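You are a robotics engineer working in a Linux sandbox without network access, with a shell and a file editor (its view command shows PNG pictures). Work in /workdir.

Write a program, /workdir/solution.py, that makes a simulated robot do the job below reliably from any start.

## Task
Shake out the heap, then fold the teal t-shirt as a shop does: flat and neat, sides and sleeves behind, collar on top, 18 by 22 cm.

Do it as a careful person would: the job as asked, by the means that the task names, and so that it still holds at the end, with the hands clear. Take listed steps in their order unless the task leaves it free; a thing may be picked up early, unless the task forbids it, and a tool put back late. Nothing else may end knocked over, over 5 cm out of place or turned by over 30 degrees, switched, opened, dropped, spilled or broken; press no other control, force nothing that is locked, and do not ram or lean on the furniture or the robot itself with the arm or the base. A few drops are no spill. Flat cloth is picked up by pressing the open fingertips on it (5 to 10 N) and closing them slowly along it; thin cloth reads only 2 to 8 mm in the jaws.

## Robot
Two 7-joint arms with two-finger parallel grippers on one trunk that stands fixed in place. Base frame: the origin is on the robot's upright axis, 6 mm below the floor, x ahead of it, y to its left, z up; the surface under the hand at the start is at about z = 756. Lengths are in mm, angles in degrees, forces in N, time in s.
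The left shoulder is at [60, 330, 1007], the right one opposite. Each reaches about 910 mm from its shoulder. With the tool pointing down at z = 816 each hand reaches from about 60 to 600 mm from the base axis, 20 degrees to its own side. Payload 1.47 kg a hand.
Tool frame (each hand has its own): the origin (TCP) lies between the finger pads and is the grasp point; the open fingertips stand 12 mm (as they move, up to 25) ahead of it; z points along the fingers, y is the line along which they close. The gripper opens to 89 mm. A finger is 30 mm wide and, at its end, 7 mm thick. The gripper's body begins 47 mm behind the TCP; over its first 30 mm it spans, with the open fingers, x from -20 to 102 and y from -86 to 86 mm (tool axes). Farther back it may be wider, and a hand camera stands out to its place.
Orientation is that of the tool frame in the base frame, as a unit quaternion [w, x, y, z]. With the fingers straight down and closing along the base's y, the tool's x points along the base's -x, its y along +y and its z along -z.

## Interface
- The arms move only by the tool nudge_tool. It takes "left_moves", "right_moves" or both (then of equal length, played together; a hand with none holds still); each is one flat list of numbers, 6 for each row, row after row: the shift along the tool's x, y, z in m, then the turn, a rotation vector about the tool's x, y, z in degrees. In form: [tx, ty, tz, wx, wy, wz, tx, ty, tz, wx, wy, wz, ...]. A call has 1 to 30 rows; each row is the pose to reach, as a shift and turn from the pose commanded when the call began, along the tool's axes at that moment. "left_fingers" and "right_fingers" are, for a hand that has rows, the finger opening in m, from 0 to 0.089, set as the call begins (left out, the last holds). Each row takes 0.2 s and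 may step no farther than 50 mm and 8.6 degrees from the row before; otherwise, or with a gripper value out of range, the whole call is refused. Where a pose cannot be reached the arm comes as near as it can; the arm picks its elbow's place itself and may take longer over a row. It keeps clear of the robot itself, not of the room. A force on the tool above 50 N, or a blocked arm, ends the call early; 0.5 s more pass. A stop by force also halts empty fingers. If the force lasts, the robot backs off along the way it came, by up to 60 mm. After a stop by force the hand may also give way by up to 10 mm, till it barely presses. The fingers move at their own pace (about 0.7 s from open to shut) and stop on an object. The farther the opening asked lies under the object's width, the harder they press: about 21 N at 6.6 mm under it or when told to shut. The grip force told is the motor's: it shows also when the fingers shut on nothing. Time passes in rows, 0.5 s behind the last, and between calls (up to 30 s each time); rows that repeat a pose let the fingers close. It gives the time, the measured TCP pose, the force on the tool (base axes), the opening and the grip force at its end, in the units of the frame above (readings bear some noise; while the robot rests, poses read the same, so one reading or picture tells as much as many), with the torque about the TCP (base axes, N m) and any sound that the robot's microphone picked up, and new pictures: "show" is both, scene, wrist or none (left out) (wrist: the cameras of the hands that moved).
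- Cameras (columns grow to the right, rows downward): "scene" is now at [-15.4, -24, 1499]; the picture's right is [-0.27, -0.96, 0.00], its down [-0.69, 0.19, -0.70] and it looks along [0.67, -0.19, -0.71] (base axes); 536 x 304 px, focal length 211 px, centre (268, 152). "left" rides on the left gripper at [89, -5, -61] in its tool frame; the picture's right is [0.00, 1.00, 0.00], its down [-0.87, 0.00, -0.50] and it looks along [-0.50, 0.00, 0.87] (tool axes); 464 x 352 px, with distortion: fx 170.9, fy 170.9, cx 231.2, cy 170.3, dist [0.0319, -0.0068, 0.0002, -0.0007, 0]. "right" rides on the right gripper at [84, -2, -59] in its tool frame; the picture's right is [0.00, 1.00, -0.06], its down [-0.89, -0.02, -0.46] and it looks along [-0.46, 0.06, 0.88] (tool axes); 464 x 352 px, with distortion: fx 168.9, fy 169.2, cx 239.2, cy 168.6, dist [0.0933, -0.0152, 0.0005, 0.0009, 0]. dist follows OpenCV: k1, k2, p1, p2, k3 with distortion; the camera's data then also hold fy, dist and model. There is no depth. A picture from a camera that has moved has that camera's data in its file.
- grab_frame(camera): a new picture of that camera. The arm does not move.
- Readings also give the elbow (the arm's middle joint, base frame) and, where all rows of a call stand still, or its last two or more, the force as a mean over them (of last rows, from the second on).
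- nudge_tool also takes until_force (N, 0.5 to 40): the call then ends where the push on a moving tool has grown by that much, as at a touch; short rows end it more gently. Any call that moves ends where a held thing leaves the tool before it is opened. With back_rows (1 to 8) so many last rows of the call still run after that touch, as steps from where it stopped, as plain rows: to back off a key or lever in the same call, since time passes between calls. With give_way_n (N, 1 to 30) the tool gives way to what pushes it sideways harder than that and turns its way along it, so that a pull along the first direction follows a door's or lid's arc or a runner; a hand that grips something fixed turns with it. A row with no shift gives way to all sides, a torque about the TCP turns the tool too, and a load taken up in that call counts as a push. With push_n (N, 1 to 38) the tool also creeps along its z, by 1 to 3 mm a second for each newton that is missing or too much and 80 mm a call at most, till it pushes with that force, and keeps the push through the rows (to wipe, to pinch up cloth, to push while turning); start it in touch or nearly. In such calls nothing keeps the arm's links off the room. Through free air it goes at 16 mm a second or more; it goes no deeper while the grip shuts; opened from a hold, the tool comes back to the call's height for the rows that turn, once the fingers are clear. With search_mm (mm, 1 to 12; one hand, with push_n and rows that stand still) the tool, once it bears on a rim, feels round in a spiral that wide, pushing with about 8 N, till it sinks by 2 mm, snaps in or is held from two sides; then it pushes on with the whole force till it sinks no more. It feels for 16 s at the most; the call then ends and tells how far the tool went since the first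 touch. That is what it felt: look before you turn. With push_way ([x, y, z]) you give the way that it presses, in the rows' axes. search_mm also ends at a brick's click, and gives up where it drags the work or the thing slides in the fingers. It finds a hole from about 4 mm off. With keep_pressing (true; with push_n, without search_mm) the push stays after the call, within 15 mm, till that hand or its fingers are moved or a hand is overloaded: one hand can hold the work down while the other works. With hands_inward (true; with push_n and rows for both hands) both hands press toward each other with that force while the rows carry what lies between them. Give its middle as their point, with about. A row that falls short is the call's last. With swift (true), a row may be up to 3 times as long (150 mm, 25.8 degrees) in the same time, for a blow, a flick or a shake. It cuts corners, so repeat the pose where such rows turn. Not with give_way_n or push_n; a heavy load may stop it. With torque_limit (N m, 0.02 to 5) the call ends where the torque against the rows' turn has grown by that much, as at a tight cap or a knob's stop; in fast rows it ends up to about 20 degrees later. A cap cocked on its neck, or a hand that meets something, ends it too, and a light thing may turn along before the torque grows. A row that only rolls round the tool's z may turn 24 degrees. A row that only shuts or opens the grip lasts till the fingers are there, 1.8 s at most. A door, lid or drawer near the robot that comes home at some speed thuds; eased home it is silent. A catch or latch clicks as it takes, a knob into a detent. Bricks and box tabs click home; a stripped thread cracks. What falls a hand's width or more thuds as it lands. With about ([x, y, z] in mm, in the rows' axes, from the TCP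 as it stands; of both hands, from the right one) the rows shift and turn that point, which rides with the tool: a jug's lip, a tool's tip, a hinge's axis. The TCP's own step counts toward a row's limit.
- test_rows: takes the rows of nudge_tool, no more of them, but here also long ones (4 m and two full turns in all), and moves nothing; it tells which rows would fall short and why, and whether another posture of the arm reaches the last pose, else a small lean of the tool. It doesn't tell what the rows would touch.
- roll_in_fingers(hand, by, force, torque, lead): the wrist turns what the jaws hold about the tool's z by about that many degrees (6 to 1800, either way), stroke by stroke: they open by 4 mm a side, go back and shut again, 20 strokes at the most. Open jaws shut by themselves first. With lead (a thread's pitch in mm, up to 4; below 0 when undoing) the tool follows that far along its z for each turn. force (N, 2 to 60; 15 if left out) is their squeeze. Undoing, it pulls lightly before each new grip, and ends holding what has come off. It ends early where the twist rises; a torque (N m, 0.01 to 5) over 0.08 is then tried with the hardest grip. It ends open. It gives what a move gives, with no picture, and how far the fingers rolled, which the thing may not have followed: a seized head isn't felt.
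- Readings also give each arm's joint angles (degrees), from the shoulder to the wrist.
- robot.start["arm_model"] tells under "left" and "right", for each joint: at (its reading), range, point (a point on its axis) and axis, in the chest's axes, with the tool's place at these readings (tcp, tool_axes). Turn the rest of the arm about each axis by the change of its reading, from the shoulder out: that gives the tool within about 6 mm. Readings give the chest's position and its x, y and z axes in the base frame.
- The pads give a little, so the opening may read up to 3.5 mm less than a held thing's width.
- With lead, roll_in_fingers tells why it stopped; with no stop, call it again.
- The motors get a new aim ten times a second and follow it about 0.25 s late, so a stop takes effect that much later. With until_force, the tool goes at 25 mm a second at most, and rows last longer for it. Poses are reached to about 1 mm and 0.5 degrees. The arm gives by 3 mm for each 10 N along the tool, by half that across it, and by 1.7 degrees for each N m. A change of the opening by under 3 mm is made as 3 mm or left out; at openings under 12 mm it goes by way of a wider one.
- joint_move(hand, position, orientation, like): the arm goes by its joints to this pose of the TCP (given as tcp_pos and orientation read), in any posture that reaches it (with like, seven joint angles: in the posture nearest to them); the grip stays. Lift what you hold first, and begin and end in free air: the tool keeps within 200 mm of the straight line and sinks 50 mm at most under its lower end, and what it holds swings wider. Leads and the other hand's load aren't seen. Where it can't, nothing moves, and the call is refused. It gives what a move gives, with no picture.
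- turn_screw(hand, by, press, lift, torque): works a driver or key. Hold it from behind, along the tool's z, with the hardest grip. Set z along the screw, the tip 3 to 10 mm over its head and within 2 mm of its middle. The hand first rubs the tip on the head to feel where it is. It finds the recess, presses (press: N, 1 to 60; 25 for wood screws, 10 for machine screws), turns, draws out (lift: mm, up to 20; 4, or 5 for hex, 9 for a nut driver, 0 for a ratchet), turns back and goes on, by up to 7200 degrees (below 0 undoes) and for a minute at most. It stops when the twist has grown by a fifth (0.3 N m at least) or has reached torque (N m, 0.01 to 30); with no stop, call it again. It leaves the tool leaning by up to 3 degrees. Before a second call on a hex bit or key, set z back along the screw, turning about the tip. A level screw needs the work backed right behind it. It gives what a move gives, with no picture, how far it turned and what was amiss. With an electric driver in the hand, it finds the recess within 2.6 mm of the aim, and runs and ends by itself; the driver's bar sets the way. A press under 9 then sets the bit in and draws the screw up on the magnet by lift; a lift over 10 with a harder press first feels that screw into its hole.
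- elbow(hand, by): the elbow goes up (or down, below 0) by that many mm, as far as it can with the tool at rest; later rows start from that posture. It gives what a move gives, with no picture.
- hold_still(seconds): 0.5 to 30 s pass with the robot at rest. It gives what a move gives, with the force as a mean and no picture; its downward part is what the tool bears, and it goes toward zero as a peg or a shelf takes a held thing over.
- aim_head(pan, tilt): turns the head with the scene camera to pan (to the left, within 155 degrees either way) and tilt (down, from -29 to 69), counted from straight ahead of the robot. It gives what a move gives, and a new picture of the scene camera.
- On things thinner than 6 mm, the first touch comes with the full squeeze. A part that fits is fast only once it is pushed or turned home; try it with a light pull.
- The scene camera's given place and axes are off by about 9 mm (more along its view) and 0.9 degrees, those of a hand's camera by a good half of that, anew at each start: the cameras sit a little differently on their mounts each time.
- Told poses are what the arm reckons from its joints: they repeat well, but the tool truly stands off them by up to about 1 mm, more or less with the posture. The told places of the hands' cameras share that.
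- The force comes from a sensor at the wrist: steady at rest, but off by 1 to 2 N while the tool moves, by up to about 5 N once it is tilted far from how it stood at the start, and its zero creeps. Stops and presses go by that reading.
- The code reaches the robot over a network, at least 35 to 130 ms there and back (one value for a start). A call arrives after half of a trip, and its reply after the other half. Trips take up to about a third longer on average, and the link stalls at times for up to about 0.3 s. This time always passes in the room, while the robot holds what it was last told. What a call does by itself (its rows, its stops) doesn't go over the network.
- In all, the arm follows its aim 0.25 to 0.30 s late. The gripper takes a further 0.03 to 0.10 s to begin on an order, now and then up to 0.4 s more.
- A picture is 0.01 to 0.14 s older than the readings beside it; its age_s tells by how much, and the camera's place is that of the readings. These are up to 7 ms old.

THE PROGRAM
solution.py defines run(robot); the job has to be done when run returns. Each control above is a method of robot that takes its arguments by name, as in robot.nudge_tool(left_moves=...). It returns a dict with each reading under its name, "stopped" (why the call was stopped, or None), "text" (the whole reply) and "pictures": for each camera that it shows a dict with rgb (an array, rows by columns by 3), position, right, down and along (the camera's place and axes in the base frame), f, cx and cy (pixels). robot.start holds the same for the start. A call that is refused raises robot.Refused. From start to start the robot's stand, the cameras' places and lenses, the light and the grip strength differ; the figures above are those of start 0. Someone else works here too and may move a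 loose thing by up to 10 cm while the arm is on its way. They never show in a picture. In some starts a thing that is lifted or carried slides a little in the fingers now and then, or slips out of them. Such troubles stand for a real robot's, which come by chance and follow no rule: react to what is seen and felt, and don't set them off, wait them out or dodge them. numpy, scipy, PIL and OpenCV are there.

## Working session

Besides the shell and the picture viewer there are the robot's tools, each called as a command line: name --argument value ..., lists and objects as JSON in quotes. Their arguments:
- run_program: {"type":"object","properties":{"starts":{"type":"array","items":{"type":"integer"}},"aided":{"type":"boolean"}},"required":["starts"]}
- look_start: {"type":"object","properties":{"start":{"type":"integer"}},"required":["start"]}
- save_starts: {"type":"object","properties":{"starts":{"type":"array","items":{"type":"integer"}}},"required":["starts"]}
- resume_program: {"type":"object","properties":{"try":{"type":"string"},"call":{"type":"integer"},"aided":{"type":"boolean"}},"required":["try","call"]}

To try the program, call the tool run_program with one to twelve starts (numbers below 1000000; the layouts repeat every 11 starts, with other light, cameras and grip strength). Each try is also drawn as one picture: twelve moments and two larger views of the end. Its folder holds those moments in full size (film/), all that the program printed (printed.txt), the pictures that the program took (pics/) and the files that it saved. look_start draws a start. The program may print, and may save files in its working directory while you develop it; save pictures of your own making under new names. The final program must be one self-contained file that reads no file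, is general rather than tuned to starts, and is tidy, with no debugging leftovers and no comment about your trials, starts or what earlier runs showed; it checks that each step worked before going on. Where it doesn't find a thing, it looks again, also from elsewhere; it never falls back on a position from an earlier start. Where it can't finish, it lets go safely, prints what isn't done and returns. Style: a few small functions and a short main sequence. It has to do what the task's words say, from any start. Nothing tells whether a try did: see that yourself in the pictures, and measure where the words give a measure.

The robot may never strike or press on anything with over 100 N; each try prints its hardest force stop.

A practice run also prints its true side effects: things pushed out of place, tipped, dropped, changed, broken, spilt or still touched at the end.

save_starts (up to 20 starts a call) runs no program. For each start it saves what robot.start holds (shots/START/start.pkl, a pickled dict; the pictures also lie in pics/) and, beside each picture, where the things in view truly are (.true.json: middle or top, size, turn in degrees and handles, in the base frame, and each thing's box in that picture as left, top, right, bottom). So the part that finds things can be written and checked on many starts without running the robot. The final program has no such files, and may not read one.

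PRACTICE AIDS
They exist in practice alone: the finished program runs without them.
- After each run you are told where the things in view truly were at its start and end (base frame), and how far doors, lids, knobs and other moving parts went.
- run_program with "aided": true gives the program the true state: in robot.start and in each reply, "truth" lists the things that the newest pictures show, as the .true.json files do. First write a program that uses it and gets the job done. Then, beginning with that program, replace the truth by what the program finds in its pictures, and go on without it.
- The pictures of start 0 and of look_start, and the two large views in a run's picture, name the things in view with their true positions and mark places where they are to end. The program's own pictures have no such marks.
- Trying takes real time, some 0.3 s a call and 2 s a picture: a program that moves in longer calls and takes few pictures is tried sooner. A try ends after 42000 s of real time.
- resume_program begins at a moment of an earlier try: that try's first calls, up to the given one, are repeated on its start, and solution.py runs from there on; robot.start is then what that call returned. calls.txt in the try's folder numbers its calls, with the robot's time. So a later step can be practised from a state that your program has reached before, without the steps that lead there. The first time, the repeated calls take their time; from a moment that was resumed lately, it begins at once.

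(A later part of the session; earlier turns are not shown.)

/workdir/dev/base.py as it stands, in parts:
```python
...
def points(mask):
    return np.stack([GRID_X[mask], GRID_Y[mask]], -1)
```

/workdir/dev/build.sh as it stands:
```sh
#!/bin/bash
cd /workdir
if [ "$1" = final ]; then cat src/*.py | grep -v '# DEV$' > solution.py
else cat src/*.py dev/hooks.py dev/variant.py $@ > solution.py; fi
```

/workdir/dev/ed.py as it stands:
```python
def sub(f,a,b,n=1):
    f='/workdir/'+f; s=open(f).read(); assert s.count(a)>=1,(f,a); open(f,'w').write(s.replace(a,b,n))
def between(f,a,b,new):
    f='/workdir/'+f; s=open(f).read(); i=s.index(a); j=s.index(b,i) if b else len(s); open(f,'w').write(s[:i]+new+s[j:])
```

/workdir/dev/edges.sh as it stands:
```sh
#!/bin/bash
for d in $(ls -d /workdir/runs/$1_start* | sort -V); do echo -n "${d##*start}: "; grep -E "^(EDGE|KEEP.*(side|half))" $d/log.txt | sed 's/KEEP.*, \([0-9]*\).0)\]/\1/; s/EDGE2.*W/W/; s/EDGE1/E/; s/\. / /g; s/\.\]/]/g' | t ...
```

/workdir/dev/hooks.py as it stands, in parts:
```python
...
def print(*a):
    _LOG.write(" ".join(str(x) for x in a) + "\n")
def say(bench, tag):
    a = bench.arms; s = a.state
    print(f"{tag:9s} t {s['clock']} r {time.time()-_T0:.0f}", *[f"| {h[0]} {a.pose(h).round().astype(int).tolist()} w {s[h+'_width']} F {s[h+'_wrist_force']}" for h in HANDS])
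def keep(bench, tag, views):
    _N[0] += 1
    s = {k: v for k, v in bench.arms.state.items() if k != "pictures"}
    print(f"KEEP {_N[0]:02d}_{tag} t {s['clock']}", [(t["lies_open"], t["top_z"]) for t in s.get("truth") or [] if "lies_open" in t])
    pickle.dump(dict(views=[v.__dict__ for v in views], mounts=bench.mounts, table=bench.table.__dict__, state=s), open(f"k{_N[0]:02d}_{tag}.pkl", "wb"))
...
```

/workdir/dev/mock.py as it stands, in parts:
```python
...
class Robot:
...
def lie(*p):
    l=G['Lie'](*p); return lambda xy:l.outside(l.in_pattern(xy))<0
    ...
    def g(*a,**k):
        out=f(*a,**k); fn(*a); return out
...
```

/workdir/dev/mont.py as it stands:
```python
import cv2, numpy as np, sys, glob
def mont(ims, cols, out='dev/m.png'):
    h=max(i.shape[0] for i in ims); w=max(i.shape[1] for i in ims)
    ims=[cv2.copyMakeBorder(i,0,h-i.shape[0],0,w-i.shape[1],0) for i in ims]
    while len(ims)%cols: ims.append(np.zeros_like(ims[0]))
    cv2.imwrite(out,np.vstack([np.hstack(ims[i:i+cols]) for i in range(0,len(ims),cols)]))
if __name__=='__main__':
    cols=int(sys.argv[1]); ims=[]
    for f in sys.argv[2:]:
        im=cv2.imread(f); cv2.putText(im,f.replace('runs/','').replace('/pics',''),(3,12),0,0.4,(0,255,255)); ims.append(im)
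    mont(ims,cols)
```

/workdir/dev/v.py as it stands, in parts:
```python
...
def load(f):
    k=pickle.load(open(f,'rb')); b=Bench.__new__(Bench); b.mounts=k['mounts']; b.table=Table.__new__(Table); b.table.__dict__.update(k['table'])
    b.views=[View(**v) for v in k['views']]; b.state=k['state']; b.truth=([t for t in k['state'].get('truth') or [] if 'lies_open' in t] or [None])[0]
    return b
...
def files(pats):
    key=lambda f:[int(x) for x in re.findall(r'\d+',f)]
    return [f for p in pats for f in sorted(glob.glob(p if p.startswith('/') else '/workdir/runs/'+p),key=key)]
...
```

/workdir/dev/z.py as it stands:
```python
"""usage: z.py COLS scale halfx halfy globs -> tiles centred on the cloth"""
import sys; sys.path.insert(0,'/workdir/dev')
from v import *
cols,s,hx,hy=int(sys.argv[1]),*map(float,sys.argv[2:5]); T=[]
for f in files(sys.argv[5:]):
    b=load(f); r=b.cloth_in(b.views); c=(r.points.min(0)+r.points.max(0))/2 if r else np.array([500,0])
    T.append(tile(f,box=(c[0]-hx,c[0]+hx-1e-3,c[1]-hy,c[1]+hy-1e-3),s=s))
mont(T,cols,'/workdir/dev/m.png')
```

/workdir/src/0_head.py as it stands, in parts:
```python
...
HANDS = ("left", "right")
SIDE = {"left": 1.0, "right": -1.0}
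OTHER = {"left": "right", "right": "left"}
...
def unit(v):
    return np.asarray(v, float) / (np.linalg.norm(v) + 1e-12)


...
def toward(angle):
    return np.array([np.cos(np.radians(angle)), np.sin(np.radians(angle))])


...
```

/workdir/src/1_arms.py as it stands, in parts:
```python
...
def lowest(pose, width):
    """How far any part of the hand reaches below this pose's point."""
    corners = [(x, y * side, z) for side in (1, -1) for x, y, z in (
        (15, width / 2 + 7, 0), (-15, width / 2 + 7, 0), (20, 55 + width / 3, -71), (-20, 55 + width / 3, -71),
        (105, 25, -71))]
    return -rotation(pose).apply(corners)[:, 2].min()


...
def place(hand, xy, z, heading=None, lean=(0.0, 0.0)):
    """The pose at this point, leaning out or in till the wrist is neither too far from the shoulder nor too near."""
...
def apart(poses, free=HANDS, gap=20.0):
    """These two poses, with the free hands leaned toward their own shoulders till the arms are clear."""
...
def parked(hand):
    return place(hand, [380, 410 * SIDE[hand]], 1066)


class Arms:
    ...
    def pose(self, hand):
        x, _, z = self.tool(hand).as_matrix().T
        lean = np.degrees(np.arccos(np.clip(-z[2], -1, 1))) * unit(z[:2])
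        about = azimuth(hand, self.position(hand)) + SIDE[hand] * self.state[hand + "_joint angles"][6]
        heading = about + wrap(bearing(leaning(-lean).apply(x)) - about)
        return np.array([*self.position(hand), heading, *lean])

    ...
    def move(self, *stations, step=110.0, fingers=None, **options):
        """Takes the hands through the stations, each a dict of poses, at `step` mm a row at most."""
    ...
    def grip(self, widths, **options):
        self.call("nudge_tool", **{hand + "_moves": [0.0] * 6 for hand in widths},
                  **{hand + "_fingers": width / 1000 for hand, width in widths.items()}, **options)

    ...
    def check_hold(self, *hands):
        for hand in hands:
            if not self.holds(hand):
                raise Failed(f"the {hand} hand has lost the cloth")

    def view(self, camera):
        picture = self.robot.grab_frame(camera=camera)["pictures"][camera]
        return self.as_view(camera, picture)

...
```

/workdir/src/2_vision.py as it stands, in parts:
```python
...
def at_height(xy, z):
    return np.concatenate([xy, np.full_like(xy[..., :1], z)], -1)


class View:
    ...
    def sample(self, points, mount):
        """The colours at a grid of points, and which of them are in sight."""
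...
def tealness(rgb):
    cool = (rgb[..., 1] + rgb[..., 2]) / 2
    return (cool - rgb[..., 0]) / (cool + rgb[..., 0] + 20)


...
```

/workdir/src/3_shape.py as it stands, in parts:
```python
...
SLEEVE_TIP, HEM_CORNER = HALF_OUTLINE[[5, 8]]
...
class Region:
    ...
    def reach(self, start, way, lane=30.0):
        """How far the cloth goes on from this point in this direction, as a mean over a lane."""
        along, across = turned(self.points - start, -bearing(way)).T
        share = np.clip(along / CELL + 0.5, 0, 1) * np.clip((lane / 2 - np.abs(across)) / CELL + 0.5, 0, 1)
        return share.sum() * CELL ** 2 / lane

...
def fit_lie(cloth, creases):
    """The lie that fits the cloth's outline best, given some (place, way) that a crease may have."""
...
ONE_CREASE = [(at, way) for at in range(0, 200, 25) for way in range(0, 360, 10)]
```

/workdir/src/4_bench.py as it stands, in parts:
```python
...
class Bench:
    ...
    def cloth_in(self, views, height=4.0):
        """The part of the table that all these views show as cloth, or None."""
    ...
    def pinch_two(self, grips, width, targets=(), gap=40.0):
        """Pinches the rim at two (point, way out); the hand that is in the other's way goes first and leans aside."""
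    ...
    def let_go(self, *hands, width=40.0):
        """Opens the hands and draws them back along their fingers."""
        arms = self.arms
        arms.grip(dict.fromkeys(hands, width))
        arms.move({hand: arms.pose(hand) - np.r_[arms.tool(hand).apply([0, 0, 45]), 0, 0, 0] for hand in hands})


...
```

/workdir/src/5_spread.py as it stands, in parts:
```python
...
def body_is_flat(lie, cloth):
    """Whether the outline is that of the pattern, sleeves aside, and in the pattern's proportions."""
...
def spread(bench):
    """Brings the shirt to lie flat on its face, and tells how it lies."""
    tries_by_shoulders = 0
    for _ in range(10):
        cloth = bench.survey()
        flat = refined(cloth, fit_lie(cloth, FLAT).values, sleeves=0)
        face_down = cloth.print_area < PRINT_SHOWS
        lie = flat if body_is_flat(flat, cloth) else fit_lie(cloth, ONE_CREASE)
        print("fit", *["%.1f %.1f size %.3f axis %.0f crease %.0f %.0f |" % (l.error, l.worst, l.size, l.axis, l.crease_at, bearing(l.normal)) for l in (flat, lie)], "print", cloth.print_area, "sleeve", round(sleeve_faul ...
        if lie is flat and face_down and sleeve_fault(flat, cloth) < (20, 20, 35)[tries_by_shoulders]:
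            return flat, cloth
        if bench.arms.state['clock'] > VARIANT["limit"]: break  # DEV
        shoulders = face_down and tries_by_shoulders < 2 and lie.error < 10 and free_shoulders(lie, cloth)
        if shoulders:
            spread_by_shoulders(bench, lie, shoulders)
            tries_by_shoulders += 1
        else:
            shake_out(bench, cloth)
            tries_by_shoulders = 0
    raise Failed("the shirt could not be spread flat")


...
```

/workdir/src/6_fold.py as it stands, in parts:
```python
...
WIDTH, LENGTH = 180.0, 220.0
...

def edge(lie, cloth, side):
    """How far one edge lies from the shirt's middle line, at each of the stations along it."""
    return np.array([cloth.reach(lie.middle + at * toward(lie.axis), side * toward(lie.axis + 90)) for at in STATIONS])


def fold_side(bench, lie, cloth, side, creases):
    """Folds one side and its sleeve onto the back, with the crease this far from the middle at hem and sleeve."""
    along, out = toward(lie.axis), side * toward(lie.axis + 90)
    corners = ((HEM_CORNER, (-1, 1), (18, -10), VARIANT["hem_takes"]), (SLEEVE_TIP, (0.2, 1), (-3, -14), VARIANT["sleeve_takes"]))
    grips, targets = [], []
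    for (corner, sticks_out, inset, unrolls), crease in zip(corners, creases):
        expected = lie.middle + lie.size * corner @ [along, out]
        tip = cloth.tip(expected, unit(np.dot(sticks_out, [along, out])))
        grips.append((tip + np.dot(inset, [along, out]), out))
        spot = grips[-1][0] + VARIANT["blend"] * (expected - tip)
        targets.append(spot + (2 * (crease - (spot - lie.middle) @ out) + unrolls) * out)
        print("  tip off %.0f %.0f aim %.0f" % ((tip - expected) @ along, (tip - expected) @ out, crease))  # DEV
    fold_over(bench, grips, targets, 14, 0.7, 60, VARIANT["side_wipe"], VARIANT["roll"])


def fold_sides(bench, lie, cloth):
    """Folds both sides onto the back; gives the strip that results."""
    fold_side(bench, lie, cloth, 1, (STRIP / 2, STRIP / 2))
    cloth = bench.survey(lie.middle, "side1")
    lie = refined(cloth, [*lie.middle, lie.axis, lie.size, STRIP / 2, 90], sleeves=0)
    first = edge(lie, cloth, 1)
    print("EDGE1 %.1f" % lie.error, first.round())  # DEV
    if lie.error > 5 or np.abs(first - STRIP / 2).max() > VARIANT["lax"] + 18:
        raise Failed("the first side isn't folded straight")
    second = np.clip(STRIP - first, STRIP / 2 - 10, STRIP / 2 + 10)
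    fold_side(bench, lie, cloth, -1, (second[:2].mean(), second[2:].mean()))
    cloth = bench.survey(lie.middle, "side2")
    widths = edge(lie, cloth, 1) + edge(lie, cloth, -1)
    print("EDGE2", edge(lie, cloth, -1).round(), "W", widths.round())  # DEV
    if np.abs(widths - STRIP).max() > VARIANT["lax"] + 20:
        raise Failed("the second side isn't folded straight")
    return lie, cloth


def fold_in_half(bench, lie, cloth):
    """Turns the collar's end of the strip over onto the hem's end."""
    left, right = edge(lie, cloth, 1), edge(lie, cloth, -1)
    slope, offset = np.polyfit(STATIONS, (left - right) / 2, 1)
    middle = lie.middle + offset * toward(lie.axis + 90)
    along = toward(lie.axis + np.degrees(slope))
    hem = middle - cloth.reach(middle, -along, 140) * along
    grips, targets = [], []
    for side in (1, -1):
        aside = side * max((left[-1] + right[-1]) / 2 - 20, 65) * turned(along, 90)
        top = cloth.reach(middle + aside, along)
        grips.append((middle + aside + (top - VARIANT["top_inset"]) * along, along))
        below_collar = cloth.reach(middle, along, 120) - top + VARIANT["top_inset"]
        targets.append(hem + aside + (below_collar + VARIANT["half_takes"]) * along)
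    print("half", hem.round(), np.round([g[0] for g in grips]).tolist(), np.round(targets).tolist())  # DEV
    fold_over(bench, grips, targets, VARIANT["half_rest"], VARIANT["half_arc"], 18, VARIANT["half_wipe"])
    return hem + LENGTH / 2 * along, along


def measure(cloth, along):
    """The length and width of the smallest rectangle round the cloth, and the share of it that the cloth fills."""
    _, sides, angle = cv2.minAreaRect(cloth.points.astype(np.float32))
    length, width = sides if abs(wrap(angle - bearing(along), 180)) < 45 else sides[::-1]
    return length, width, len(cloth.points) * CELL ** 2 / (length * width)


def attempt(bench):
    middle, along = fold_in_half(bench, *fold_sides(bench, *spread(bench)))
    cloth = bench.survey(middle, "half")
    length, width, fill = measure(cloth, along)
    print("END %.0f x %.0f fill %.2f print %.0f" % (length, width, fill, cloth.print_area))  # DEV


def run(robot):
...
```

```bash
cd /workdir && PYTHONPATH=dev python - <<'E'
from ed import *
S='src/5_spread.py'
sub(S,'lie = flat if body_is_flat(flat, cloth) else fit_lie(cloth, ONE_CREASE)','lie = flat if flat.error < 6 else fit_lie(cloth, ONE_CREASE)')
sub(S,'if lie is flat and face_down and sleeve_fault','if face_down and body_is_flat(flat, cloth) and sleeve_fault')
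F='src/6_fold.py'
between(F,'STRIP = ','def edge','''STRIP = 174.0
STATIONS = np.array([-190.0, -100.0, 0.0, 90.0, 155.0])


def fold_over(bench, grips, targets, rest, arc, gap, rolls=(0, 0)):
    """Pinches two points and carries them in an arc to their targets; gives a function for poses farther on."""
    arms, z = bench.arms, bench.table.z
    which = bench.pinch_two(grips, 36, targets, gap)
    start = {hand: arms.pose(hand) for hand in HANDS}

    def station(part, onward=0.0, height=rest):
        poses = {}
        for hand, k in which.items():
            way = targets[k] + grips[k][0] - 2 * start[hand][:2]
            xy = start[hand][:2] + part * way + onward * unit(way)
            poses[hand] = place(hand, xy, z + 36, start[hand][3], -rolls[k] * part * unit(way))
            rise = part * height + 2 * arc * part * (1 - part) * np.linalg.norm(way)
            poses[hand][2] = z + lowest(poses[hand], 35) + 3 + rise
        return apart(poses, gap=gap)

    arms.move(*map(station, (0.06, 0.2, 0.38, 0.58, 0.78, 0.93, 1.0)), step=90)
    say(bench, "folded")  # DEV
    arms.check_hold(*HANDS)
    return lambda onward, height: station(1.0, onward, height)


''')
between(F,'def fold_side(','def fold_sides','''def fold_side(bench, lie, cloth, side, creases):
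    """Folds one side and its sleeve onto the back, with the crease this far from the middle at hem and sleeve."""
    axes = np.array([toward(lie.axis), side * toward(lie.axis + 90)])
    out = axes[1]
    grips, targets = [], []
    for corner, sticks_out, inset, allowance, crease in ((HEM_CORNER, (-1, 1), (18, -12), (0, 20), creases[0]),
                                                         (SLEEVE_TIP, (0.2, 1), (-3, -14), (4, 35), creases[1])):
        expected = lie.middle + lie.size * corner @ axes
        tip = cloth.tip(expected, unit(sticks_out @ axes))
        grips.append((tip + inset @ axes, out))
        spot = (tip + expected) / 2 + inset @ axes
        targets.append(spot + 2 * (crease - (spot - lie.middle) @ out) * out + allowance @ axes)
        print("  tip off %.0f %.0f aim %.0f" % (*(axes @ (tip - expected)), crease))  # DEV
    fold_over(bench, grips, targets, rest=14, arc=0.7, gap=60, rolls=(0, 25))
    bench.let_go(*HANDS, width=35)


''')
between(F,'        grips.append((middle + aside + (top','def measure','''        grips.append((middle + aside + (top - 13) * along, along))
        below_collar = cloth.reach(middle, along, 120) - top + 13
        targets.append(hem + aside + (below_collar + VARIANT["half_takes"]) * along)
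    print("half", hem.round(), np.round([g[0] for g in grips]).tolist(), np.round(targets).tolist())  # DEV
    onward = fold_over(bench, grips, targets, rest=VARIANT["half_rest"], arc=VARIANT["half_arc"], gap=18)
    bench.arms.grip(dict.fromkeys(HANDS, VARIANT["half_wipe"][0]))
    bench.arms.move(onward(*VARIANT["half_wipe"][1:]), onward(VARIANT["half_wipe"][1] + 10, 50), step=30)
    return hem + LENGTH / 2 * along, -along


''')
sub(F,'''    print("END %.0f x %.0f fill %.2f print %.0f" % (length, width, fill, cloth.print_area))  # DEV
''','''    print("END %.0f x %.0f fill %.2f print %.0f" % (length, width, fill, cloth.print_area))  # DEV
    close_look(bench, cloth)  # DEV
''')
E
cat >> dev/hooks.py <<'E'
def close_look(bench, cloth):
    c = cloth.points.mean(0); views = []
    for h in HANDS:
        bench.arms.move({OTHER[h]: parked(OTHER[h])}, {h: place(h, c + [0, 130 * SIDE[h]], bench.table.z + 150, -90 * SIDE[h], (0, -35 * SIDE[h]))})
        views.append(bench.arms.view(h))
    keep(bench, "near", views)
E
cat > dev/variant.py <<'E'

VARIANT = {}
def choose_variant(bench):
    x = bench.arms.robot.start["left_tcp_pos"][0]
    starts = [362.2,432.0,397.6,416.5,369.3,409.7,399.1,347.7,375.7,438.8,411.8,446.4]
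    n = int(np.argmin(np.abs(np.array(starts) - x)))
    VARIANT.update(limit=150, lax=25)
    VARIANT.update([dict(half_arc=0.55, half_takes=3), dict(half_arc=0.8, half_takes=12)][n % 2])
    VARIANT.update([dict(half_rest=22, half_wipe=(45, 85, 8)), dict(half_rest=25, half_wipe=(30, 85, 10)), dict(half_rest=18, half_wipe=(60, 95, 3))][n // 2 % 3])
    print("VARIANT", n, VARIANT)
E
dev/build.sh; for f in 0 1; do python dev/mock.py 1 $f | grep -vE "^(KEEP|over|cal)" | sed 's/F \[[^]]*\]//g' | cut -c1-150 | tail -32; done
```

```text
plan 110 left (0, 1) [628.  37. 758. -96.   0.   0.]
pinched   t 53.0 r 2 | l [628, 37, 758, -96, 0, 0] w 4  | r [380, -410, 1066, -14, 0, 0] w 89.0 
pinched   t 57.3 r 2 | l [628, 37, 759, -96, 0, 0] w 4  | r [436, -230, 758, 20, 0, 0] w 4 
taut 320  t 59.7 r 2 | l [518, 160, 1146, -61, 0, 0] w 4  | r [518, -160, 1145, 56, 0, 0] w 4 
down      t 64.7 r 2 | l [646, 156, 764, -61, 0, 0] w 4  | r [647, -156, 764, 56, 0, 0] w 4 
UNTANGLE right [87.0, -47.8, -45.6, 119.1, -32.1, 97.2, 50.805565073018016]
fit 0.6 2.8 size 0.990 axis 0 crease 1000 0 | 0.6 2.8 size 0.990 axis 0 crease 1000 0 | print 0.0 sleeve 1
  slender 1.024
  tip off -0 -1 aim 87
  tip off -3 -2 aim 87
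plan 190 left (1, 0) [598. 230. 759.   0.   0.   0.]
pinched   t 72.6 r 2 | l [598, 230, 759, 0, 0, 0] w 4  | r [380, -410, 1066, -14, 0, 0] w 89.0 
pinched   t 77.5 r 2 | l [598, 230, 759, 0, 0, 0] w 4  | r [312, 142, 759, 0, 0, 0] w 4 
folded    t 79.5 r 3 | l [604, -22, 783, 0, 7, 20] w 4  | r [312, 51, 773, 0, 14, 21] w 4 
UNTANGLE right [87.0, -47.8, -45.6, 119.1, -32.1, 97.2, 50.202183065938755]
EDGE1 0.7 [90. 88. 88. 88. 87.]
  tip off -1 1 aim 85
  tip off -1 1 aim 86
plan 190 left (0, 1) [ 312. -144.  759.    0.    0.    0.]
pinched   t 88.0 r 3 | l [312, -144, 759, 0, 0, 0] w 4  | r [380, -410, 1066, -14, 0, 0] w 89.0 
pinched   t 92.5 r 3 | l [312, -144, 759, 0, 0, 0] w 4  | r [601, -233, 759, 0, 0, 0] w 4 
folded    t 94.5 r 3 | l [312, -46, 773, 0, 14, -21] w 4  | r [605, 26, 783, 0, 7, -20] w 4 
UNTANGLE right [87.0, -47.8, -45.6, 119.1, -32.1, 97.2, 50.29974324458149]
EDGE2 [91. 90. 90. 90. 90.] W [180. 178. 178. 178. 178.]
half [296.  -1.] [[706.0, 69.0], [706.0, -69.0]] [[321.0, 68.0], [321.0, -69.0]]
plan 212 left (0, 1) [706.  69. 759.  90.   0.   0.]
pinched   t 103.0 r 3 | l [706, 69, 759, 90, 0, 0] w 4  | r [380, -410, 1066, -14, 0, 0] w 89.0 
pinched   t 107.7 r 3 | l [706, 69, 759, 90, 0, 0] w 4  | r [706, -69, 759, -90, 0, 0] w 4 
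folded    t 109.7 r 3 | l [321, 68, 781, 90, 0, 0] w 4  | r [321, -69, 781, -90, 0, 0] w 4 
UNTANGLE right [87.0, -47.8, -45.6, 119.1, -32.1, 97.2, 56.57947304251016]
END 218 x 178 fill 1.00 print 5060

plan 100 left (1, 0) [351.  35. 758. -84.   0.   0.]
pinched   t 52.8 r 2 | l [351, 35, 758, -84, 0, 0] w 4  | r [380, -410, 1066, -14, 0, 0] w 89.0 
pinched   t 57.1 r 2 | l [351, 35, 759, -84, 0, 0] w 4  | r [564, -235, 758, -20, 0, 0] w 4 
taut 336  t 59.5 r 2 | l [518, 168, 1140, -122, 0, 0] w 4  | r [518, -168, 1140, -58, 0, 0] w 4 
down      t 64.3 r 2 | l [370, 164, 764, -122, 0, 0] w 4  | r [370, -164, 764, -58, 0, 0] w 4 
UNTANGLE right [87.0, -47.8, -45.6, 119.1, -32.1, 97.2, 50.782376512326834]
fit 0.6 1.9 size 0.990 axis 180 crease 1000 0 | 0.6 1.9 size 0.990 axis 180 crease 1000 0 | print 0.0 sleeve 1
  slender 1.024
  tip off 0 -3 aim 87
  tip off 0 -3 aim 87
plan 238 left (1, 0) [ 420. -230.  759.    0.   19.  -29.]
pinched   t 73.2 r 3 | l [420, -230, 759, 0, 0, 0] w 4  | r [380, -410, 1066, -14, 0, 0] w 89.0 
pinched   t 78.1 r 3 | l [420, -230, 767, 0, 19, -29] w 4  | r [708, -140, 759, 0, 0, 0] w 4 
folded    t 80.1 r 3 | l [415, 22, 783, 0, 0, -25] w 4  | r [708, -51, 773, 0, 0, 0] w 4 
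UNTANGLE right [87.0, -47.8, -45.6, 119.1, -32.1, 97.2, 50.151472775465436]
EDGE1 0.6 [88. 88. 89. 89. 92.]
  tip off 1 1 aim 86
  tip off 0 -2 aim 84
plan 233 right (0, 1) [420. 231. 759.  -0.  16.  25.]
pinched   t 88.6 r 3 | l [380, 410, 1066, 14, 0, 0] w 89.0  | r [420, 231, 759, 0, 0, 0] w 4 
pinched   t 93.5 r 3 | l [708, 143, 759, 0, 0, 0] w 4  | r [420, 231, 766, 0, 16, 25] w 4 
folded    t 95.5 r 3 | l [708, 47, 774, 0, 2, -1] w 4  | r [415, -28, 783, 0, 0, 25] w 4 
UNTANGLE right [87.0, -47.8, -45.6, 119.1, -32.1, 97.2, 50.15752148433546]
EDGE2 [90. 90. 89. 89. 88.] W [178. 178. 178. 179. 180.]
half [723.   0.] [[314.0, -70.0], [314.0, 70.0]] [[699.0, -70.0], [698.0, 70.0]]
plan 180 left (1, 0) [314.  70. 759.  90.   0.   0.]
pinched   t 103.8 r 3 | l [314, 70, 759, 90, 0, 0] w 4  | r [380, -410, 1066, -14, 0, 0] w 89.0 
pinched   t 108.3 r 3 | l [314, 70, 759, 90, 0, 0] w 4  | r [314, -70, 759, -90, 0, 0] w 4 
folded    t 110.3 r 3 | l [698, 70, 781, 90, 0, 0] w 4  | r [699, -70, 781, -90, 0, 0] w 4 
UNTANGLE right [87.0, -47.8, -45.6, 119.1, -32.1, 97.2, 45.98879661355957]
END 220 x 179 fill 0.99 print 5056
```

run_program --starts '[0,1,2,3,4,5,6,7,8,9,10,11]' --aided true

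```text
start 0: the program ran to its end; ended at 220 s after 126 calls; force stops 0; side effects: none; picture: runs/012_start0/film.png
truly, at the start (base frame, mm): teal t-shirt middle [614.0, -243.0, 793.0], its own corners (two of the hem, then the upper outer ends) [[540.0, -202.0, 757.0], [579.0, -228.0, 758.0], [669.0, -261.0, 757.0], [576.0, -170.0, 757.0]], the middle of its top edge [630.0, -207.0, 757.0], 17% lying open
truly, at the end (base frame, mm): teal t-shirt middle [424.0, -5.0, 768.0], its own corners (two of the hem, then the upper outer ends) [[332.0, -21.0, 764.0], [316.0, 44.0, 767.0], [424.0, -36.0, 769.0], [414.0, 35.0, 763.0]], the middle of its top edge [330.0, 6.0, 763.0], 27% lying open

start 1: the program ran to its end; ended at 181 s after 108 calls; force stops 0; side effects: none; picture: runs/012_start1/film.png
truly, at the start (base frame, mm): teal t-shirt middle [576.0, -271.0, 787.0], its own corners (two of the hem, then the upper outer ends) [[495.0, -270.0, 755.0], [567.0, -265.0, 755.0], [610.0, -376.0, 755.0], [528.0, -190.0, 755.0]], the middle of its top edge [659.0, -303.0, 757.0], 20% lying open
truly, at the end (base frame, mm): teal t-shirt middle [609.0, 7.0, 767.0], its own corners (two of the hem, then the upper outer ends) [[698.0, 17.0, 768.0], [702.0, -13.0, 767.0], [604.0, 29.0, 767.0], [636.0, -10.0, 760.0]], the middle of its top edge [714.0, -18.0, 764.0], 25% lying open; black light hub middle [981.0, -125.0, 788.0], turned 84.0 degrees; yellow model bakery middle [962.0, -286.0, 824.0], turned 84.0 degrees; red model lodge middle [999.0, 36.0, 826.0], turned 84.0 degrees; blue model chapel middle [950.0, -398.0, 835.0], turned 84.0 degrees

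start 2: the program ran to its end; ended at 145 s after 83 calls; force stops 0; side effects: none; picture: runs/012_start2/film.png
truly, at the start (base frame, mm): teal t-shirt middle [616.0, -117.0, 785.0], its own corners (two of the hem, then the upper outer ends) [[536.0, -133.0, 753.0], [606.0, -112.0, 753.0], [673.0, -211.0, 753.0], [550.0, -49.0, 753.0]], the middle of its top edge [703.0, -129.0, 755.0], 20% lying open
truly, at the end (base frame, mm): teal t-shirt middle [599.0, -12.0, 765.0], its own corners (two of the hem, then the upper outer ends) [[698.0, -3.0, 768.0], [695.0, -37.0, 766.0], [602.0, 34.0, 770.0], [592.0, -69.0, 761.0]], the middle of its top edge [689.0, -13.0, 765.0], 25% lying open; blue model chapel middle [1008.0, -155.0, 834.0], turned 97.0 degrees; yellow model bakery middle [995.0, -42.0, 822.0], turned 97.0 degrees

start 3: the program ran to its end; ended at 195 s after 106 calls; force stops 0; side effects: none; picture: runs/012_start3/film.png
truly, at the start (base frame, mm): teal t-shirt middle [616.0, -201.0, 790.0], its own corners (two of the hem, then the upper outer ends) [[535.0, -198.0, 758.0], [607.0, -194.0, 758.0], [650.0, -306.0, 758.0], [568.0, -119.0, 758.0]], the middle of its top edge [698.0, -233.0, 760.0], 20% lying open
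truly, at the end (base frame, mm): teal t-shirt middle [640.0, -13.0, 769.0], its own corners (two of the hem, then the upper outer ends) [[732.0, -21.0, 772.0], [733.0, -60.0, 767.0], [639.0, 8.0, 770.0], [656.0, -20.0, 761.0]], the middle of its top edge [750.0, -33.0, 769.0], 26% lying open; yellow model bakery middle [1002.0, -216.0, 827.0], turned 83.0 degrees; blue model chapel middle [989.0, -328.0, 838.0], turned 83.0 degrees; black light hub middle [1021.0, -55.0, 791.0], turned 83.0 degrees

start 4: the program ran to its end; ended at 161 s after 96 calls; force stops 0; side effects: none; picture: runs/012_start4/film.png
truly, at the start (base frame, mm): teal t-shirt middle [600.0, -184.0, 792.0], its own corners (two of the hem, then the upper outer ends) [[519.0, -192.0, 760.0], [590.0, -179.0, 760.0], [646.0, -284.0, 760.0], [542.0, -109.0, 760.0]], the middle of its top edge [685.0, -206.0, 762.0], 20% lying open
truly, at the end (base frame, mm): teal t-shirt middle [495.0, -29.0, 762.0], its own corners (two of the hem, then the upper outer ends) [[724.0, 130.0, 772.0], [711.0, -185.0, 763.0], [425.0, -265.0, 761.0], [380.0, 205.0, 766.0]], the middle of its top edge [297.0, -43.0, 761.0], 94% lying open; yellow model bakery middle [985.0, -153.0, 829.0], turned 90.0 degrees; blue model chapel middle [985.0, -266.0, 841.0], turned 90.0 degrees; red model lodge middle [983.0, 171.0, 831.0], turned 90.0 degrees; brown project board middle [1090.0, 9.0, 778.0], turned 90.0 degrees

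start 5: the program ran to its end; ended at 159 s after 99 calls; force stops 0; side effects: none; picture: runs/012_start5/film.png
truly, at the start (base frame, mm): teal t-shirt middle [609.0, -190.0, 780.0], its own corners (two of the hem, then the upper outer ends) [[690.0, -179.0, 748.0], [619.0, -195.0, 748.0], [559.0, -92.0, 748.0], [670.0, -263.0, 748.0]], the middle of its top edge [523.0, -172.0, 750.0], 20% lying open
truly, at the end (base frame, mm): teal t-shirt middle [502.0, -16.0, 751.0], its own corners (two of the hem, then the upper outer ends) [[702.0, 155.0, 760.0], [730.0, -130.0, 748.0], [428.0, -233.0, 748.0], [375.0, 206.0, 751.0]], the middle of its top edge [308.0, -49.0, 748.0], 92% lying open

start 6: the program ran to its end; ended at 154 s after 84 calls; force stops 0; side effects: none; picture: runs/012_start6/film.png
truly, at the start (base frame, mm): teal t-shirt middle [602.0, -182.0, 780.0], its own corners (two of the hem, then the upper outer ends) [[682.0, -170.0, 748.0], [612.0, -187.0, 748.0], [551.0, -84.0, 748.0], [663.0, -254.0, 748.0]], the middle of its top edge [516.0, -164.0, 750.0], 20% lying open
truly, at the end (base frame, mm): teal t-shirt middle [618.0, -21.0, 762.0], its own corners (two of the hem, then the upper outer ends) [[721.0, 21.0, 762.0], [726.0, -55.0, 760.0], [625.0, 18.0, 771.0], [555.0, -43.0, 765.0]], the middle of its top edge [696.0, -20.0, 778.0], 25% lying open; yellow model bakery middle [990.0, -113.0, 816.0], turned 93.0 degrees; blue model chapel middle [996.0, -226.0, 828.0], turned 93.0 degrees; black light hub middle [980.0, 49.0, 781.0], turned 93.0 degrees

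start 7: the program ran to its end; ended at 232 s after 126 calls; force stops 0; side effects: none; picture: runs/012_start7/film.png
truly, at the start (base frame, mm): teal t-shirt middle [602.0, -129.0, 782.0], its own corners (two of the hem, then the upper outer ends) [[523.0, -144.0, 751.0], [592.0, -125.0, 751.0], [658.0, -225.0, 750.0], [539.0, -60.0, 750.0]], the middle of its top edge [690.0, -143.0, 752.0], 20% lying open
truly, at the end (base frame, mm): teal t-shirt middle [381.0, -15.0, 756.0], its own corners (two of the hem, then the upper outer ends) [[325.0, 263.0, 766.0], [518.0, 36.0, 756.0], [310.0, -212.0, 754.0], [559.0, 59.0, 755.0]], the middle of its top edge [430.0, -167.0, 752.0], 54% lying open

start 8: the program ran to its end; ended at 176 s after 95 calls; force stops 0; side effects: none; picture: runs/012_start8/film.png
truly, at the start (base frame, mm): teal t-shirt middle [572.0, -233.0, 788.0], its own corners (two of the hem, then the upper outer ends) [[653.0, -230.0, 756.0], [581.0, -239.0, 756.0], [532.0, -130.0, 756.0], [624.0, -311.0, 756.0]], the middle of its top edge [488.0, -205.0, 758.0], 20% lying open
truly, at the end (base frame, mm): teal t-shirt middle [617.0, -13.0, 771.0], its own corners (two of the hem, then the upper outer ends) [[723.0, 6.0, 766.0], [717.0, -32.0, 766.0], [624.0, 12.0, 774.0], [565.0, -38.0, 763.0]], the middle of its top edge [687.0, -11.0, 778.0], 25% lying open; yellow model bakery middle [965.0, -210.0, 825.0], turned 86.0 degrees; black light hub middle [974.0, -48.0, 789.0], turned 86.0 degrees; blue model chapel middle [958.0, -323.0, 837.0], turned 86.0 degrees

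start 9: the program ran to its end; ended at 169 s after 84 calls; force stops 0; side effects: none; picture: runs/012_start9/film.png
truly, at the start (base frame, mm): teal t-shirt middle [561.0, -248.0, 780.0], its own corners (two of the hem, then the upper outer ends) [[642.0, -248.0, 748.0], [570.0, -255.0, 748.0], [524.0, -144.0, 748.0], [611.0, -328.0, 748.0]], the middle of its top edge [478.0, -218.0, 750.0], 20% lying open
truly, at the end (base frame, mm): teal t-shirt middle [585.0, 3.0, 761.0], its own corners (two of the hem, then the upper outer ends) [[687.0, 35.0, 765.0], [689.0, -24.0, 757.0], [593.0, 44.0, 760.0], [572.0, 10.0, 751.0]], the middle of its top edge [687.0, -12.0, 759.0], 27% lying open; yellow model bakery middle [954.0, -236.0, 816.0], turned 85.0 degrees; black light hub middle [969.0, -75.0, 781.0], turned 85.0 degrees; blue model chapel middle [944.0, -349.0, 828.0], turned 85.0 degrees

start 10: the program ran to its end; ended at 239 s after 139 calls; force stops 0; side effects: none; picture: runs/012_start10/film.png
truly, at the start (base frame, mm): teal t-shirt middle [593.0, -212.0, 785.0], its own corners (two of the hem, then the upper outer ends) [[512.0, -217.0, 753.0], [584.0, -206.0, 753.0], [636.0, -314.0, 753.0], [538.0, -135.0, 753.0]], the middle of its top edge [678.0, -237.0, 755.0], 20% lying open
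truly, at the end (base frame, mm): teal t-shirt middle [576.0, -18.0, 757.0], its own corners (two of the hem, then the upper outer ends) [[665.0, 252.0, 767.0], [482.0, 20.0, 759.0], [623.0, -266.0, 764.0], [390.0, 98.0, 761.0]], the middle of its top edge [473.0, -145.0, 754.0], 62% lying open

start 11: the program ran to its end; ended at 166 s after 93 calls; force stops 0; side effects: none; picture: runs/012_start11/film.png
truly, at the start (base frame, mm): teal t-shirt middle [615.0, -243.0, 793.0], its own corners (two of the hem, then the upper outer ends) [[541.0, -202.0, 757.0], [579.0, -228.0, 758.0], [669.0, -261.0, 757.0], [576.0, -170.0, 757.0]], the middle of its top edge [630.0, -207.0, 757.0], 17% lying open
truly, at the end (base frame, mm): teal t-shirt middle [430.0, 1.0, 769.0], its own corners (two of the hem, then the upper outer ends) [[340.0, -28.0, 768.0], [330.0, 25.0, 766.0], [425.0, -21.0, 779.0], [402.0, -21.0, 760.0]], the middle of its top edge [329.0, -4.0, 764.0], 26% lying open
```

```bash
cd /workdir; python dev/sum.py 012; dev/edges.sh 012; grep -c MISSED runs/012_start*/log.txt | tr '\n' ' ' | sed 's/runs.012_start//g; s/.log.txt//g'; python dev/z.py 8 1.25 235 125 '012_start*/k*side2.pkl' '012_start*/k*_half.pkl'
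```

```text
0: 01@13(0.17) 03_laid@27(0.35) SH:l 05_laid@51(0.48) T458 D 08@73(0.56) 10_laid@87(0.49) T540 D 13@109(0.61) T369 D 14@134(0.91) T376 D 15@157(0.96) FOLD 16_side1@174(0.74) FOLD 17_side2@190(0.54) FOLD U 18_half@215(0.27) END 212 x 197 fill 0.93 print 9636 19_near@220(0.27)
1: 01@12(0.2) 03_laid@30(0.28) 05_laid@46(0.41) T510 D D 08@67(0.57) T343 D 09@91(0.94) T365 D 10@114(0.94) FOLD U 11_side1@134(0.72) FOLD 12_side2@150(0.51) FOLD U 13_half@174(0.25) END 215 x 184 fill 0.93 print 8376 14_near@181(0.25)
2: 01@13(0.2) 03_laid@27(0.34) T473 D D 06@48(0.68) T373 D 07@72(0.94) FOLD 08_side1@92(0.75) FOLD 09_side2@114(0.5) FOLD U 10_half@138(0.25) END 204 x 187 fill 0.95 print 9676 11_near@145(0.25)
3: 01@13(0.2) 03_laid@32(0.35) T515 D U 06@54(0.31) 08_laid@68(0.35) T529 D D 11@95(0.63) T372 D 12@121(0.93) FOLD U 13_side1@144(0.73) FOLD 14_side2@162(0.5) FOLD U 15_half@189(0.26) END 216 x 190 fill 0.94 print 9520 16_near@195(0.26)
4: 01@12(0.2) 03_laid@30(0.42) T527 D 06@49(0.58) T335 D 07@74(0.95) 09_laid@94(0.38) T540 D D 12@116(0.64) T310 D 13@140(0.94) !the left hand caught no cloth!
5: 01@12(0.2) 03_laid@28(0.36) T471 D D 06@50(0.66) T377 D 07@73(0.9) T359 D 08@94(0.89) 10_laid@110(0.31) T485 D D 13@134(0.61) T286 D 14@156(0.92) !the shirt could not be spread flat!
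6: 01@12(0.2) 03_laid@31(0.4) T488 D D 06@54(0.65) T359 D 07@76(0.95) FOLD U 08_side1@102(0.73) FOLD 09_side2@118(0.5) FOLD U 10_half@148(0.25) END 212 x 187 fill 0.93 print 8908 11_near@154(0.25)
7: 01@13(0.2) 03_laid@31(0.43) T529 D D 06@54(0.67) T377 D 07@78(0.95) FOLD U 08_side1@103(0.74) FOLD 09_side2@121(0.51) ST:stopped !a move was stopped: stopped in row 3 (left hand)! 10@144(0.36) 12_laid@164(0.42) T399 14_laid@189(0.37) 16_laid@209(0.38) T514 D 19@228(0.54) !the shirt could not be spread flat!
8: 01@13(0.2) 03_laid@30(0.36) T481 D D 06@59(0.64) T367 D 07@86(0.95) FOLD U U 08_side1@119(0.76) FOLD U 09_side2@145(0.5) FOLD U 10_half@171(0.25) END 210 x 184 fill 0.93 print 9332 11_near@176(0.25)
9: 01@13(0.2) 03_laid@32(0.37) T487 D D 06@60(0.64) T354 D 07@89(0.94) FOLD U 08_side1@116(0.72) FOLD 09_side2@133(0.52) FOLD U 10_half@163(0.27) END 212 x 196 fill 0.95 print 8464 11_near@169(0.27)
10: 01@12(0.2) 03_laid@32(0.45) T530 D D 06@56(0.71) T367 D U 07@86(0.93) FOLD U 08_side1@112(0.73) FOLD 09_side2@131(0.49) ST:stopped !a move was stopped: stopped in row 1 (left hand)! 10@146(0.5) 12_laid@165(0.35) T408 14_laid@190(0.35) T441 SH:l 16_laid@211(0.37) T524 D D 19@235(0.62) !the shirt could not be spread flat!
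11: 01@12(0.17) 03_laid@29(0.42) 05_laid@52(0.37) T534 D 08@76(0.64) T358 D 09@98(0.96) FOLD 10_side1@116(0.74) FOLD U 11_side2@140(0.52) FOLD U 12_half@160(0.26) END 215 x 188 fill 0.92 print 9196 13_near@166(0.26)
0: 779;E 1.9 [96 97 91 85 78];784;W [186 190 192 187 182];790;
1: 782;E 1.7 [85 84 79 79 80];781;W [169 176 178 181 183];797;
2: 783;E 2.2 [88 95 97 96 88];783;W [166 178 178 177 170];794;
3: 782;E 1.6 [92 92 92 91 84];784;W [169 178 182 181 175];794;
4: 
5: 
6: 782;E 1.7 [80 85 88 91 90];782;W [170 178 178 175 173];797;
7: 770;E 1.1 [86 89 87 88 85];775;W [169 179 180 182 178];
8: 781;E 1.3 [90 95 95 99 99];791;W [165 175 175 180 179];802;
9: 776;E 1.4 [85 80 78 80 79];784;W [182 186 184 182 178];807;
10: 777;E 1.8 [86 91 92 93 88];779;W [168 176 174 177 172];
11: 791;E 2.5 [84 90 91 92 83];791;W [168 182 184 183 171];794;
0:0 1:0 10:1 11:0 2:0 3:0 4:3 5:0 6:0 7:0 8:0 9:0 
```

View /workdir/dev/m.png

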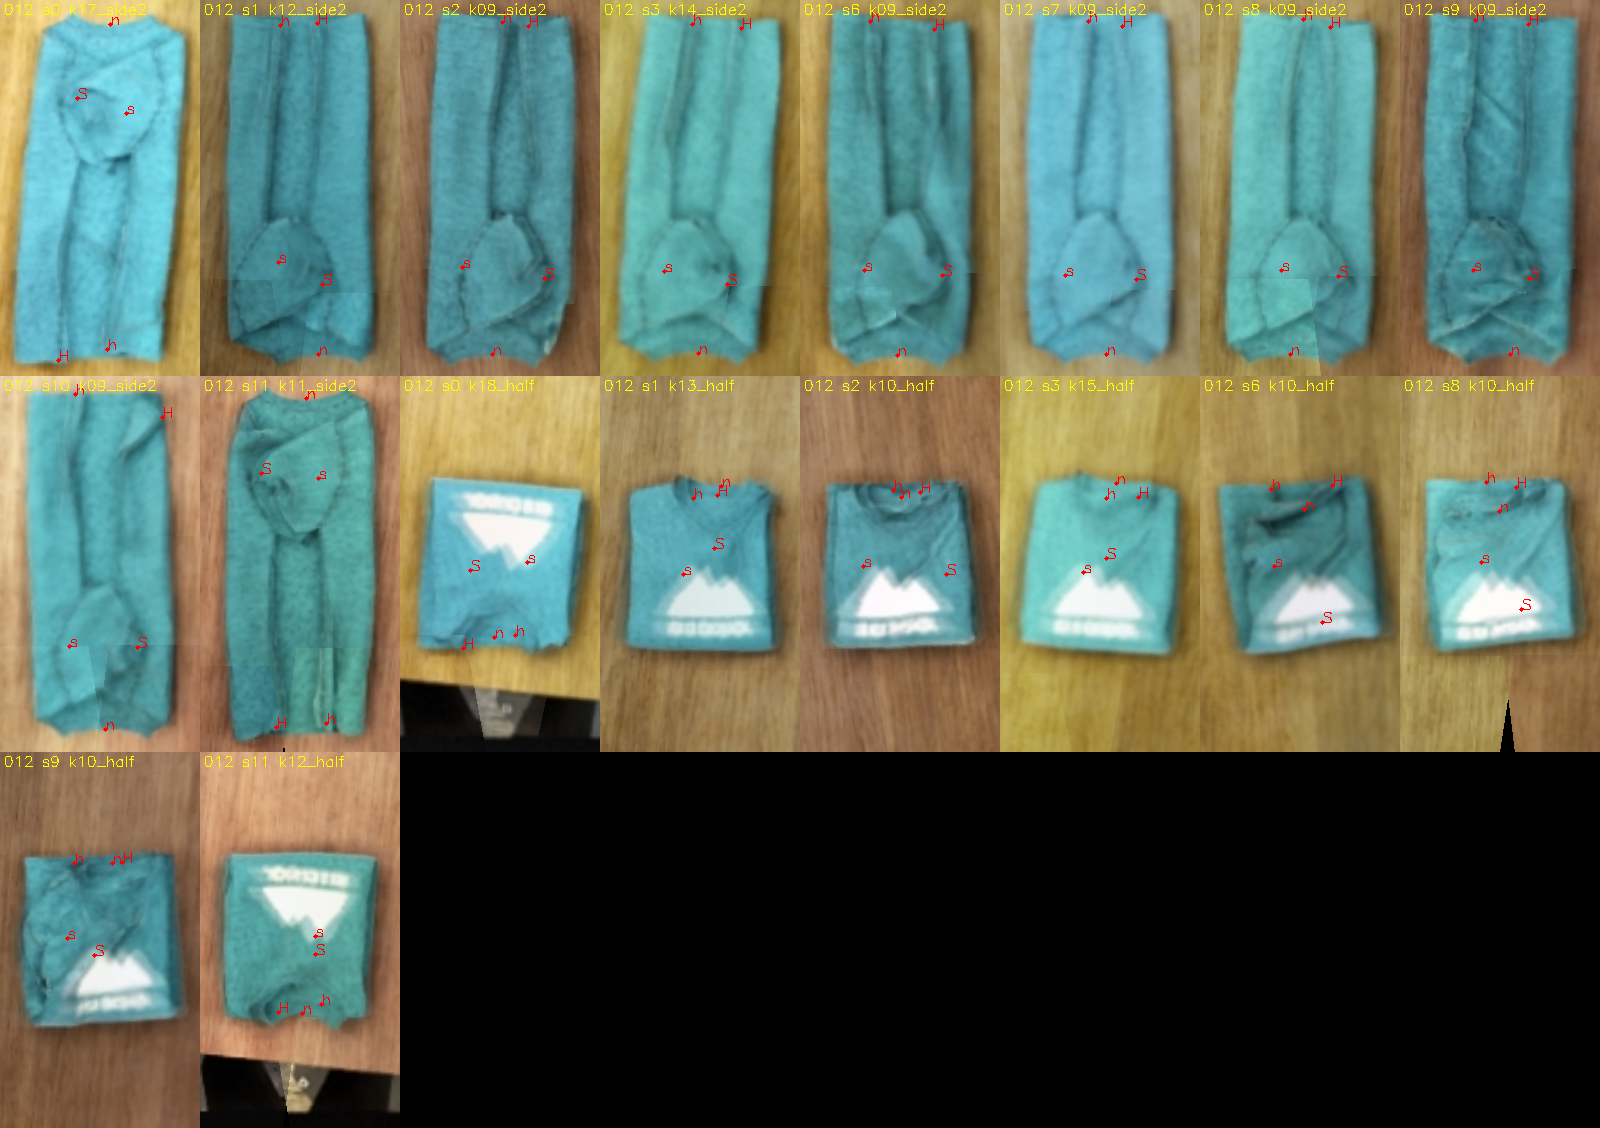

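```bash
cd /workdir && cat > dev/near.py <<'E'
"""usage: near.py COLS globs -> raw close views, cropped round the cloth"""
import sys; sys.path.insert(0,'/workdir/dev')
from v import *
T=[]
for f in files(sys.argv[2:]):
    b=load(f); c=np.array(b.truth['centre'][:2]) if b.truth else b.cloth_in(b.views).points.mean(0); s=0.75
    X,Y=np.meshgrid(np.arange(c[0]+140,c[0]-140,-s),np.arange(c[1]+130,c[1]-130,-s),indexing='ij')
    for v in b.views[:1]:
        rgb,seen=v.sample(at_height(np.stack([X,Y],-1),b.table.z+22),b.mounts[v.hand])
        m=np.median(rgb[tealness(rgb)>0.15],axis=0); im=np.clip(128+(rgb/m.mean()*110-110)*1.5,0,255).astype(np.uint8)[...,::-1].copy()
        cv2.putText(im,f.split('runs/')[1][:12]+(' h%d'%(b.truth['top_z']-b.table.z) if b.truth else ''),(3,14),0,0.5,(0,255,255)); T.append(im)
mont(T,int(sys.argv[1]),'/workdir/dev/m.png')
E
python dev/near.py 4 '012_start*/k*_near.pkl'; for s in 7 10; do grep -B7 -A1 STOPPED runs/012_start$s/log.txt | sed 's/F \[[^]]*\]//g' | cut -c1-260; done; tail -14 runs/012_start4/log.txt | cut -c1-170
```

```text
EDGE2 [ 92.  99. 101. 102. 102.] W [169. 179. 180. 182. 178.]
half [708.  -1.] [[291.0, -71.0], [299.0, 67.0]] [[682.0, -70.0], [673.0, 68.0]]
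plan 176 left (1, 0) [299.  67. 753.  90.   0.   0.]
over      t 124.3 r 1562 | l [298, 66, 754, 91, 0, 0] w 36.1  | r [380, -410, 1067, -14, 0, 0] w 88.8 
pinched   t 129.9 r 1680 | l [298, 66, 755, 91, 0, 0] w 5.5  | r [380, -410, 1067, -14, 0, 0] w 88.8 
over      t 131.9 r 1720 | l [299, 66, 754, 90, 0, 0] w 5.5  | r [291, -72, 754, -90, 0, 0] w 35.6 
pinched   t 133.6 r 1762 | l [299, 66, 754, 90, 0, 0] w 5.5  | r [292, -71, 754, -90, 0, 0] w 5.3 
STOPPED 134.9 stopped in row 3 (left hand): the held thing left the tool; the commanded pose is now the measured one
   >> 134.9 stopped in row 3 (left hand): the held thing left the tool; the commanded pose is now the measured one
KEEP 09_side2 t 131.2 [(0.49, 779.0)]
EDGE2 [93. 98. 98. 99. 99.] W [168. 176. 174. 177. 172.]
half [706.   4.] [[301.0, -74.0], [303.0, 58.0]] [[690.0, -63.0], [681.0, 69.0]]
plan 178 left (1, 0) [303.  58. 755.  92.   0.   0.]
over      t 135.3 r 1600 | l [301, 60, 757, 92, 0, 0] w 36.0  | r [380, -411, 1066, -14, 0, 0] w 88.8 
pinched   t 136.7 r 1624 | l [302, 59, 756, 92, 0, 0] w 0.0  | r [380, -411, 1066, -14, 0, 0] w 88.8 
MISSED
STOPPED 137.7 stopped in row 1 (left hand): the held thing left the tool; the commanded pose is now the measured one
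   >> 137.7 stopped in row 1 (left hand): the held thing left the tool; the commanded pose is now the measured one
  slender 1.011
  tip off 7 -5 aim 87
  tip off -3 3 aim 87
plan 242 left (0, 1) [ 695. -123.  766.    7.   15.  -10.]
over      t 143.4 r 1906 | l [695, -124, 769, 7, 15, -10] w 35.9 F [0.0, 0.1, 3.2] | r [381, -410, 1067, -14, 0, 0] w 88.8 F [0.0, 0.0, 0.1]
pinched   t 145.4 r 1933 | l [697, -125, 765, 7, 15, -11] w 0.0 F [-1.1, 0.6, 5.9] | r [381, -410, 1067, -14, 0, 0] w 88.8 F [-0.3, 0.0, 0.1]
MISSED
over      t 149.3 r 1951 | l [694, -115, 769, 7, 15, -11] w 35.9 F [-0.4, 0.0, 4.3] | r [381, -410, 1067, -14, 0, 0] w 88.8 F [-0.3, -0.1, 0.2]
pinched   t 151.2 r 1974 | l [696, -116, 765, 7, 15, -11] w 0.0 F [-1.3, 0.8, 5.7] | r [381, -410, 1067, -14, 0, 0] w 88.8 F [-0.2, 0.0, 0.1]
MISSED
over      t 154.3 r 1986 | l [694, -105, 769, 7, 14, -10] w 36.3 F [0.0, 0.1, 2.1] | r [381, -410, 1067, -14, 0, 0] w 88.8 F [-0.1, 0.0, 0.0]
pinched   t 156.3 r 2020 | l [695, -107, 765, 7, 15, -10] w 0.0 F [-1.3, 0.8, 5.5] | r [381, -410, 1067, -14, 0, 0] w 88.8 F [-0.2, -0.1, 0.1]
MISSED
Trying again: the left hand caught no cloth
```

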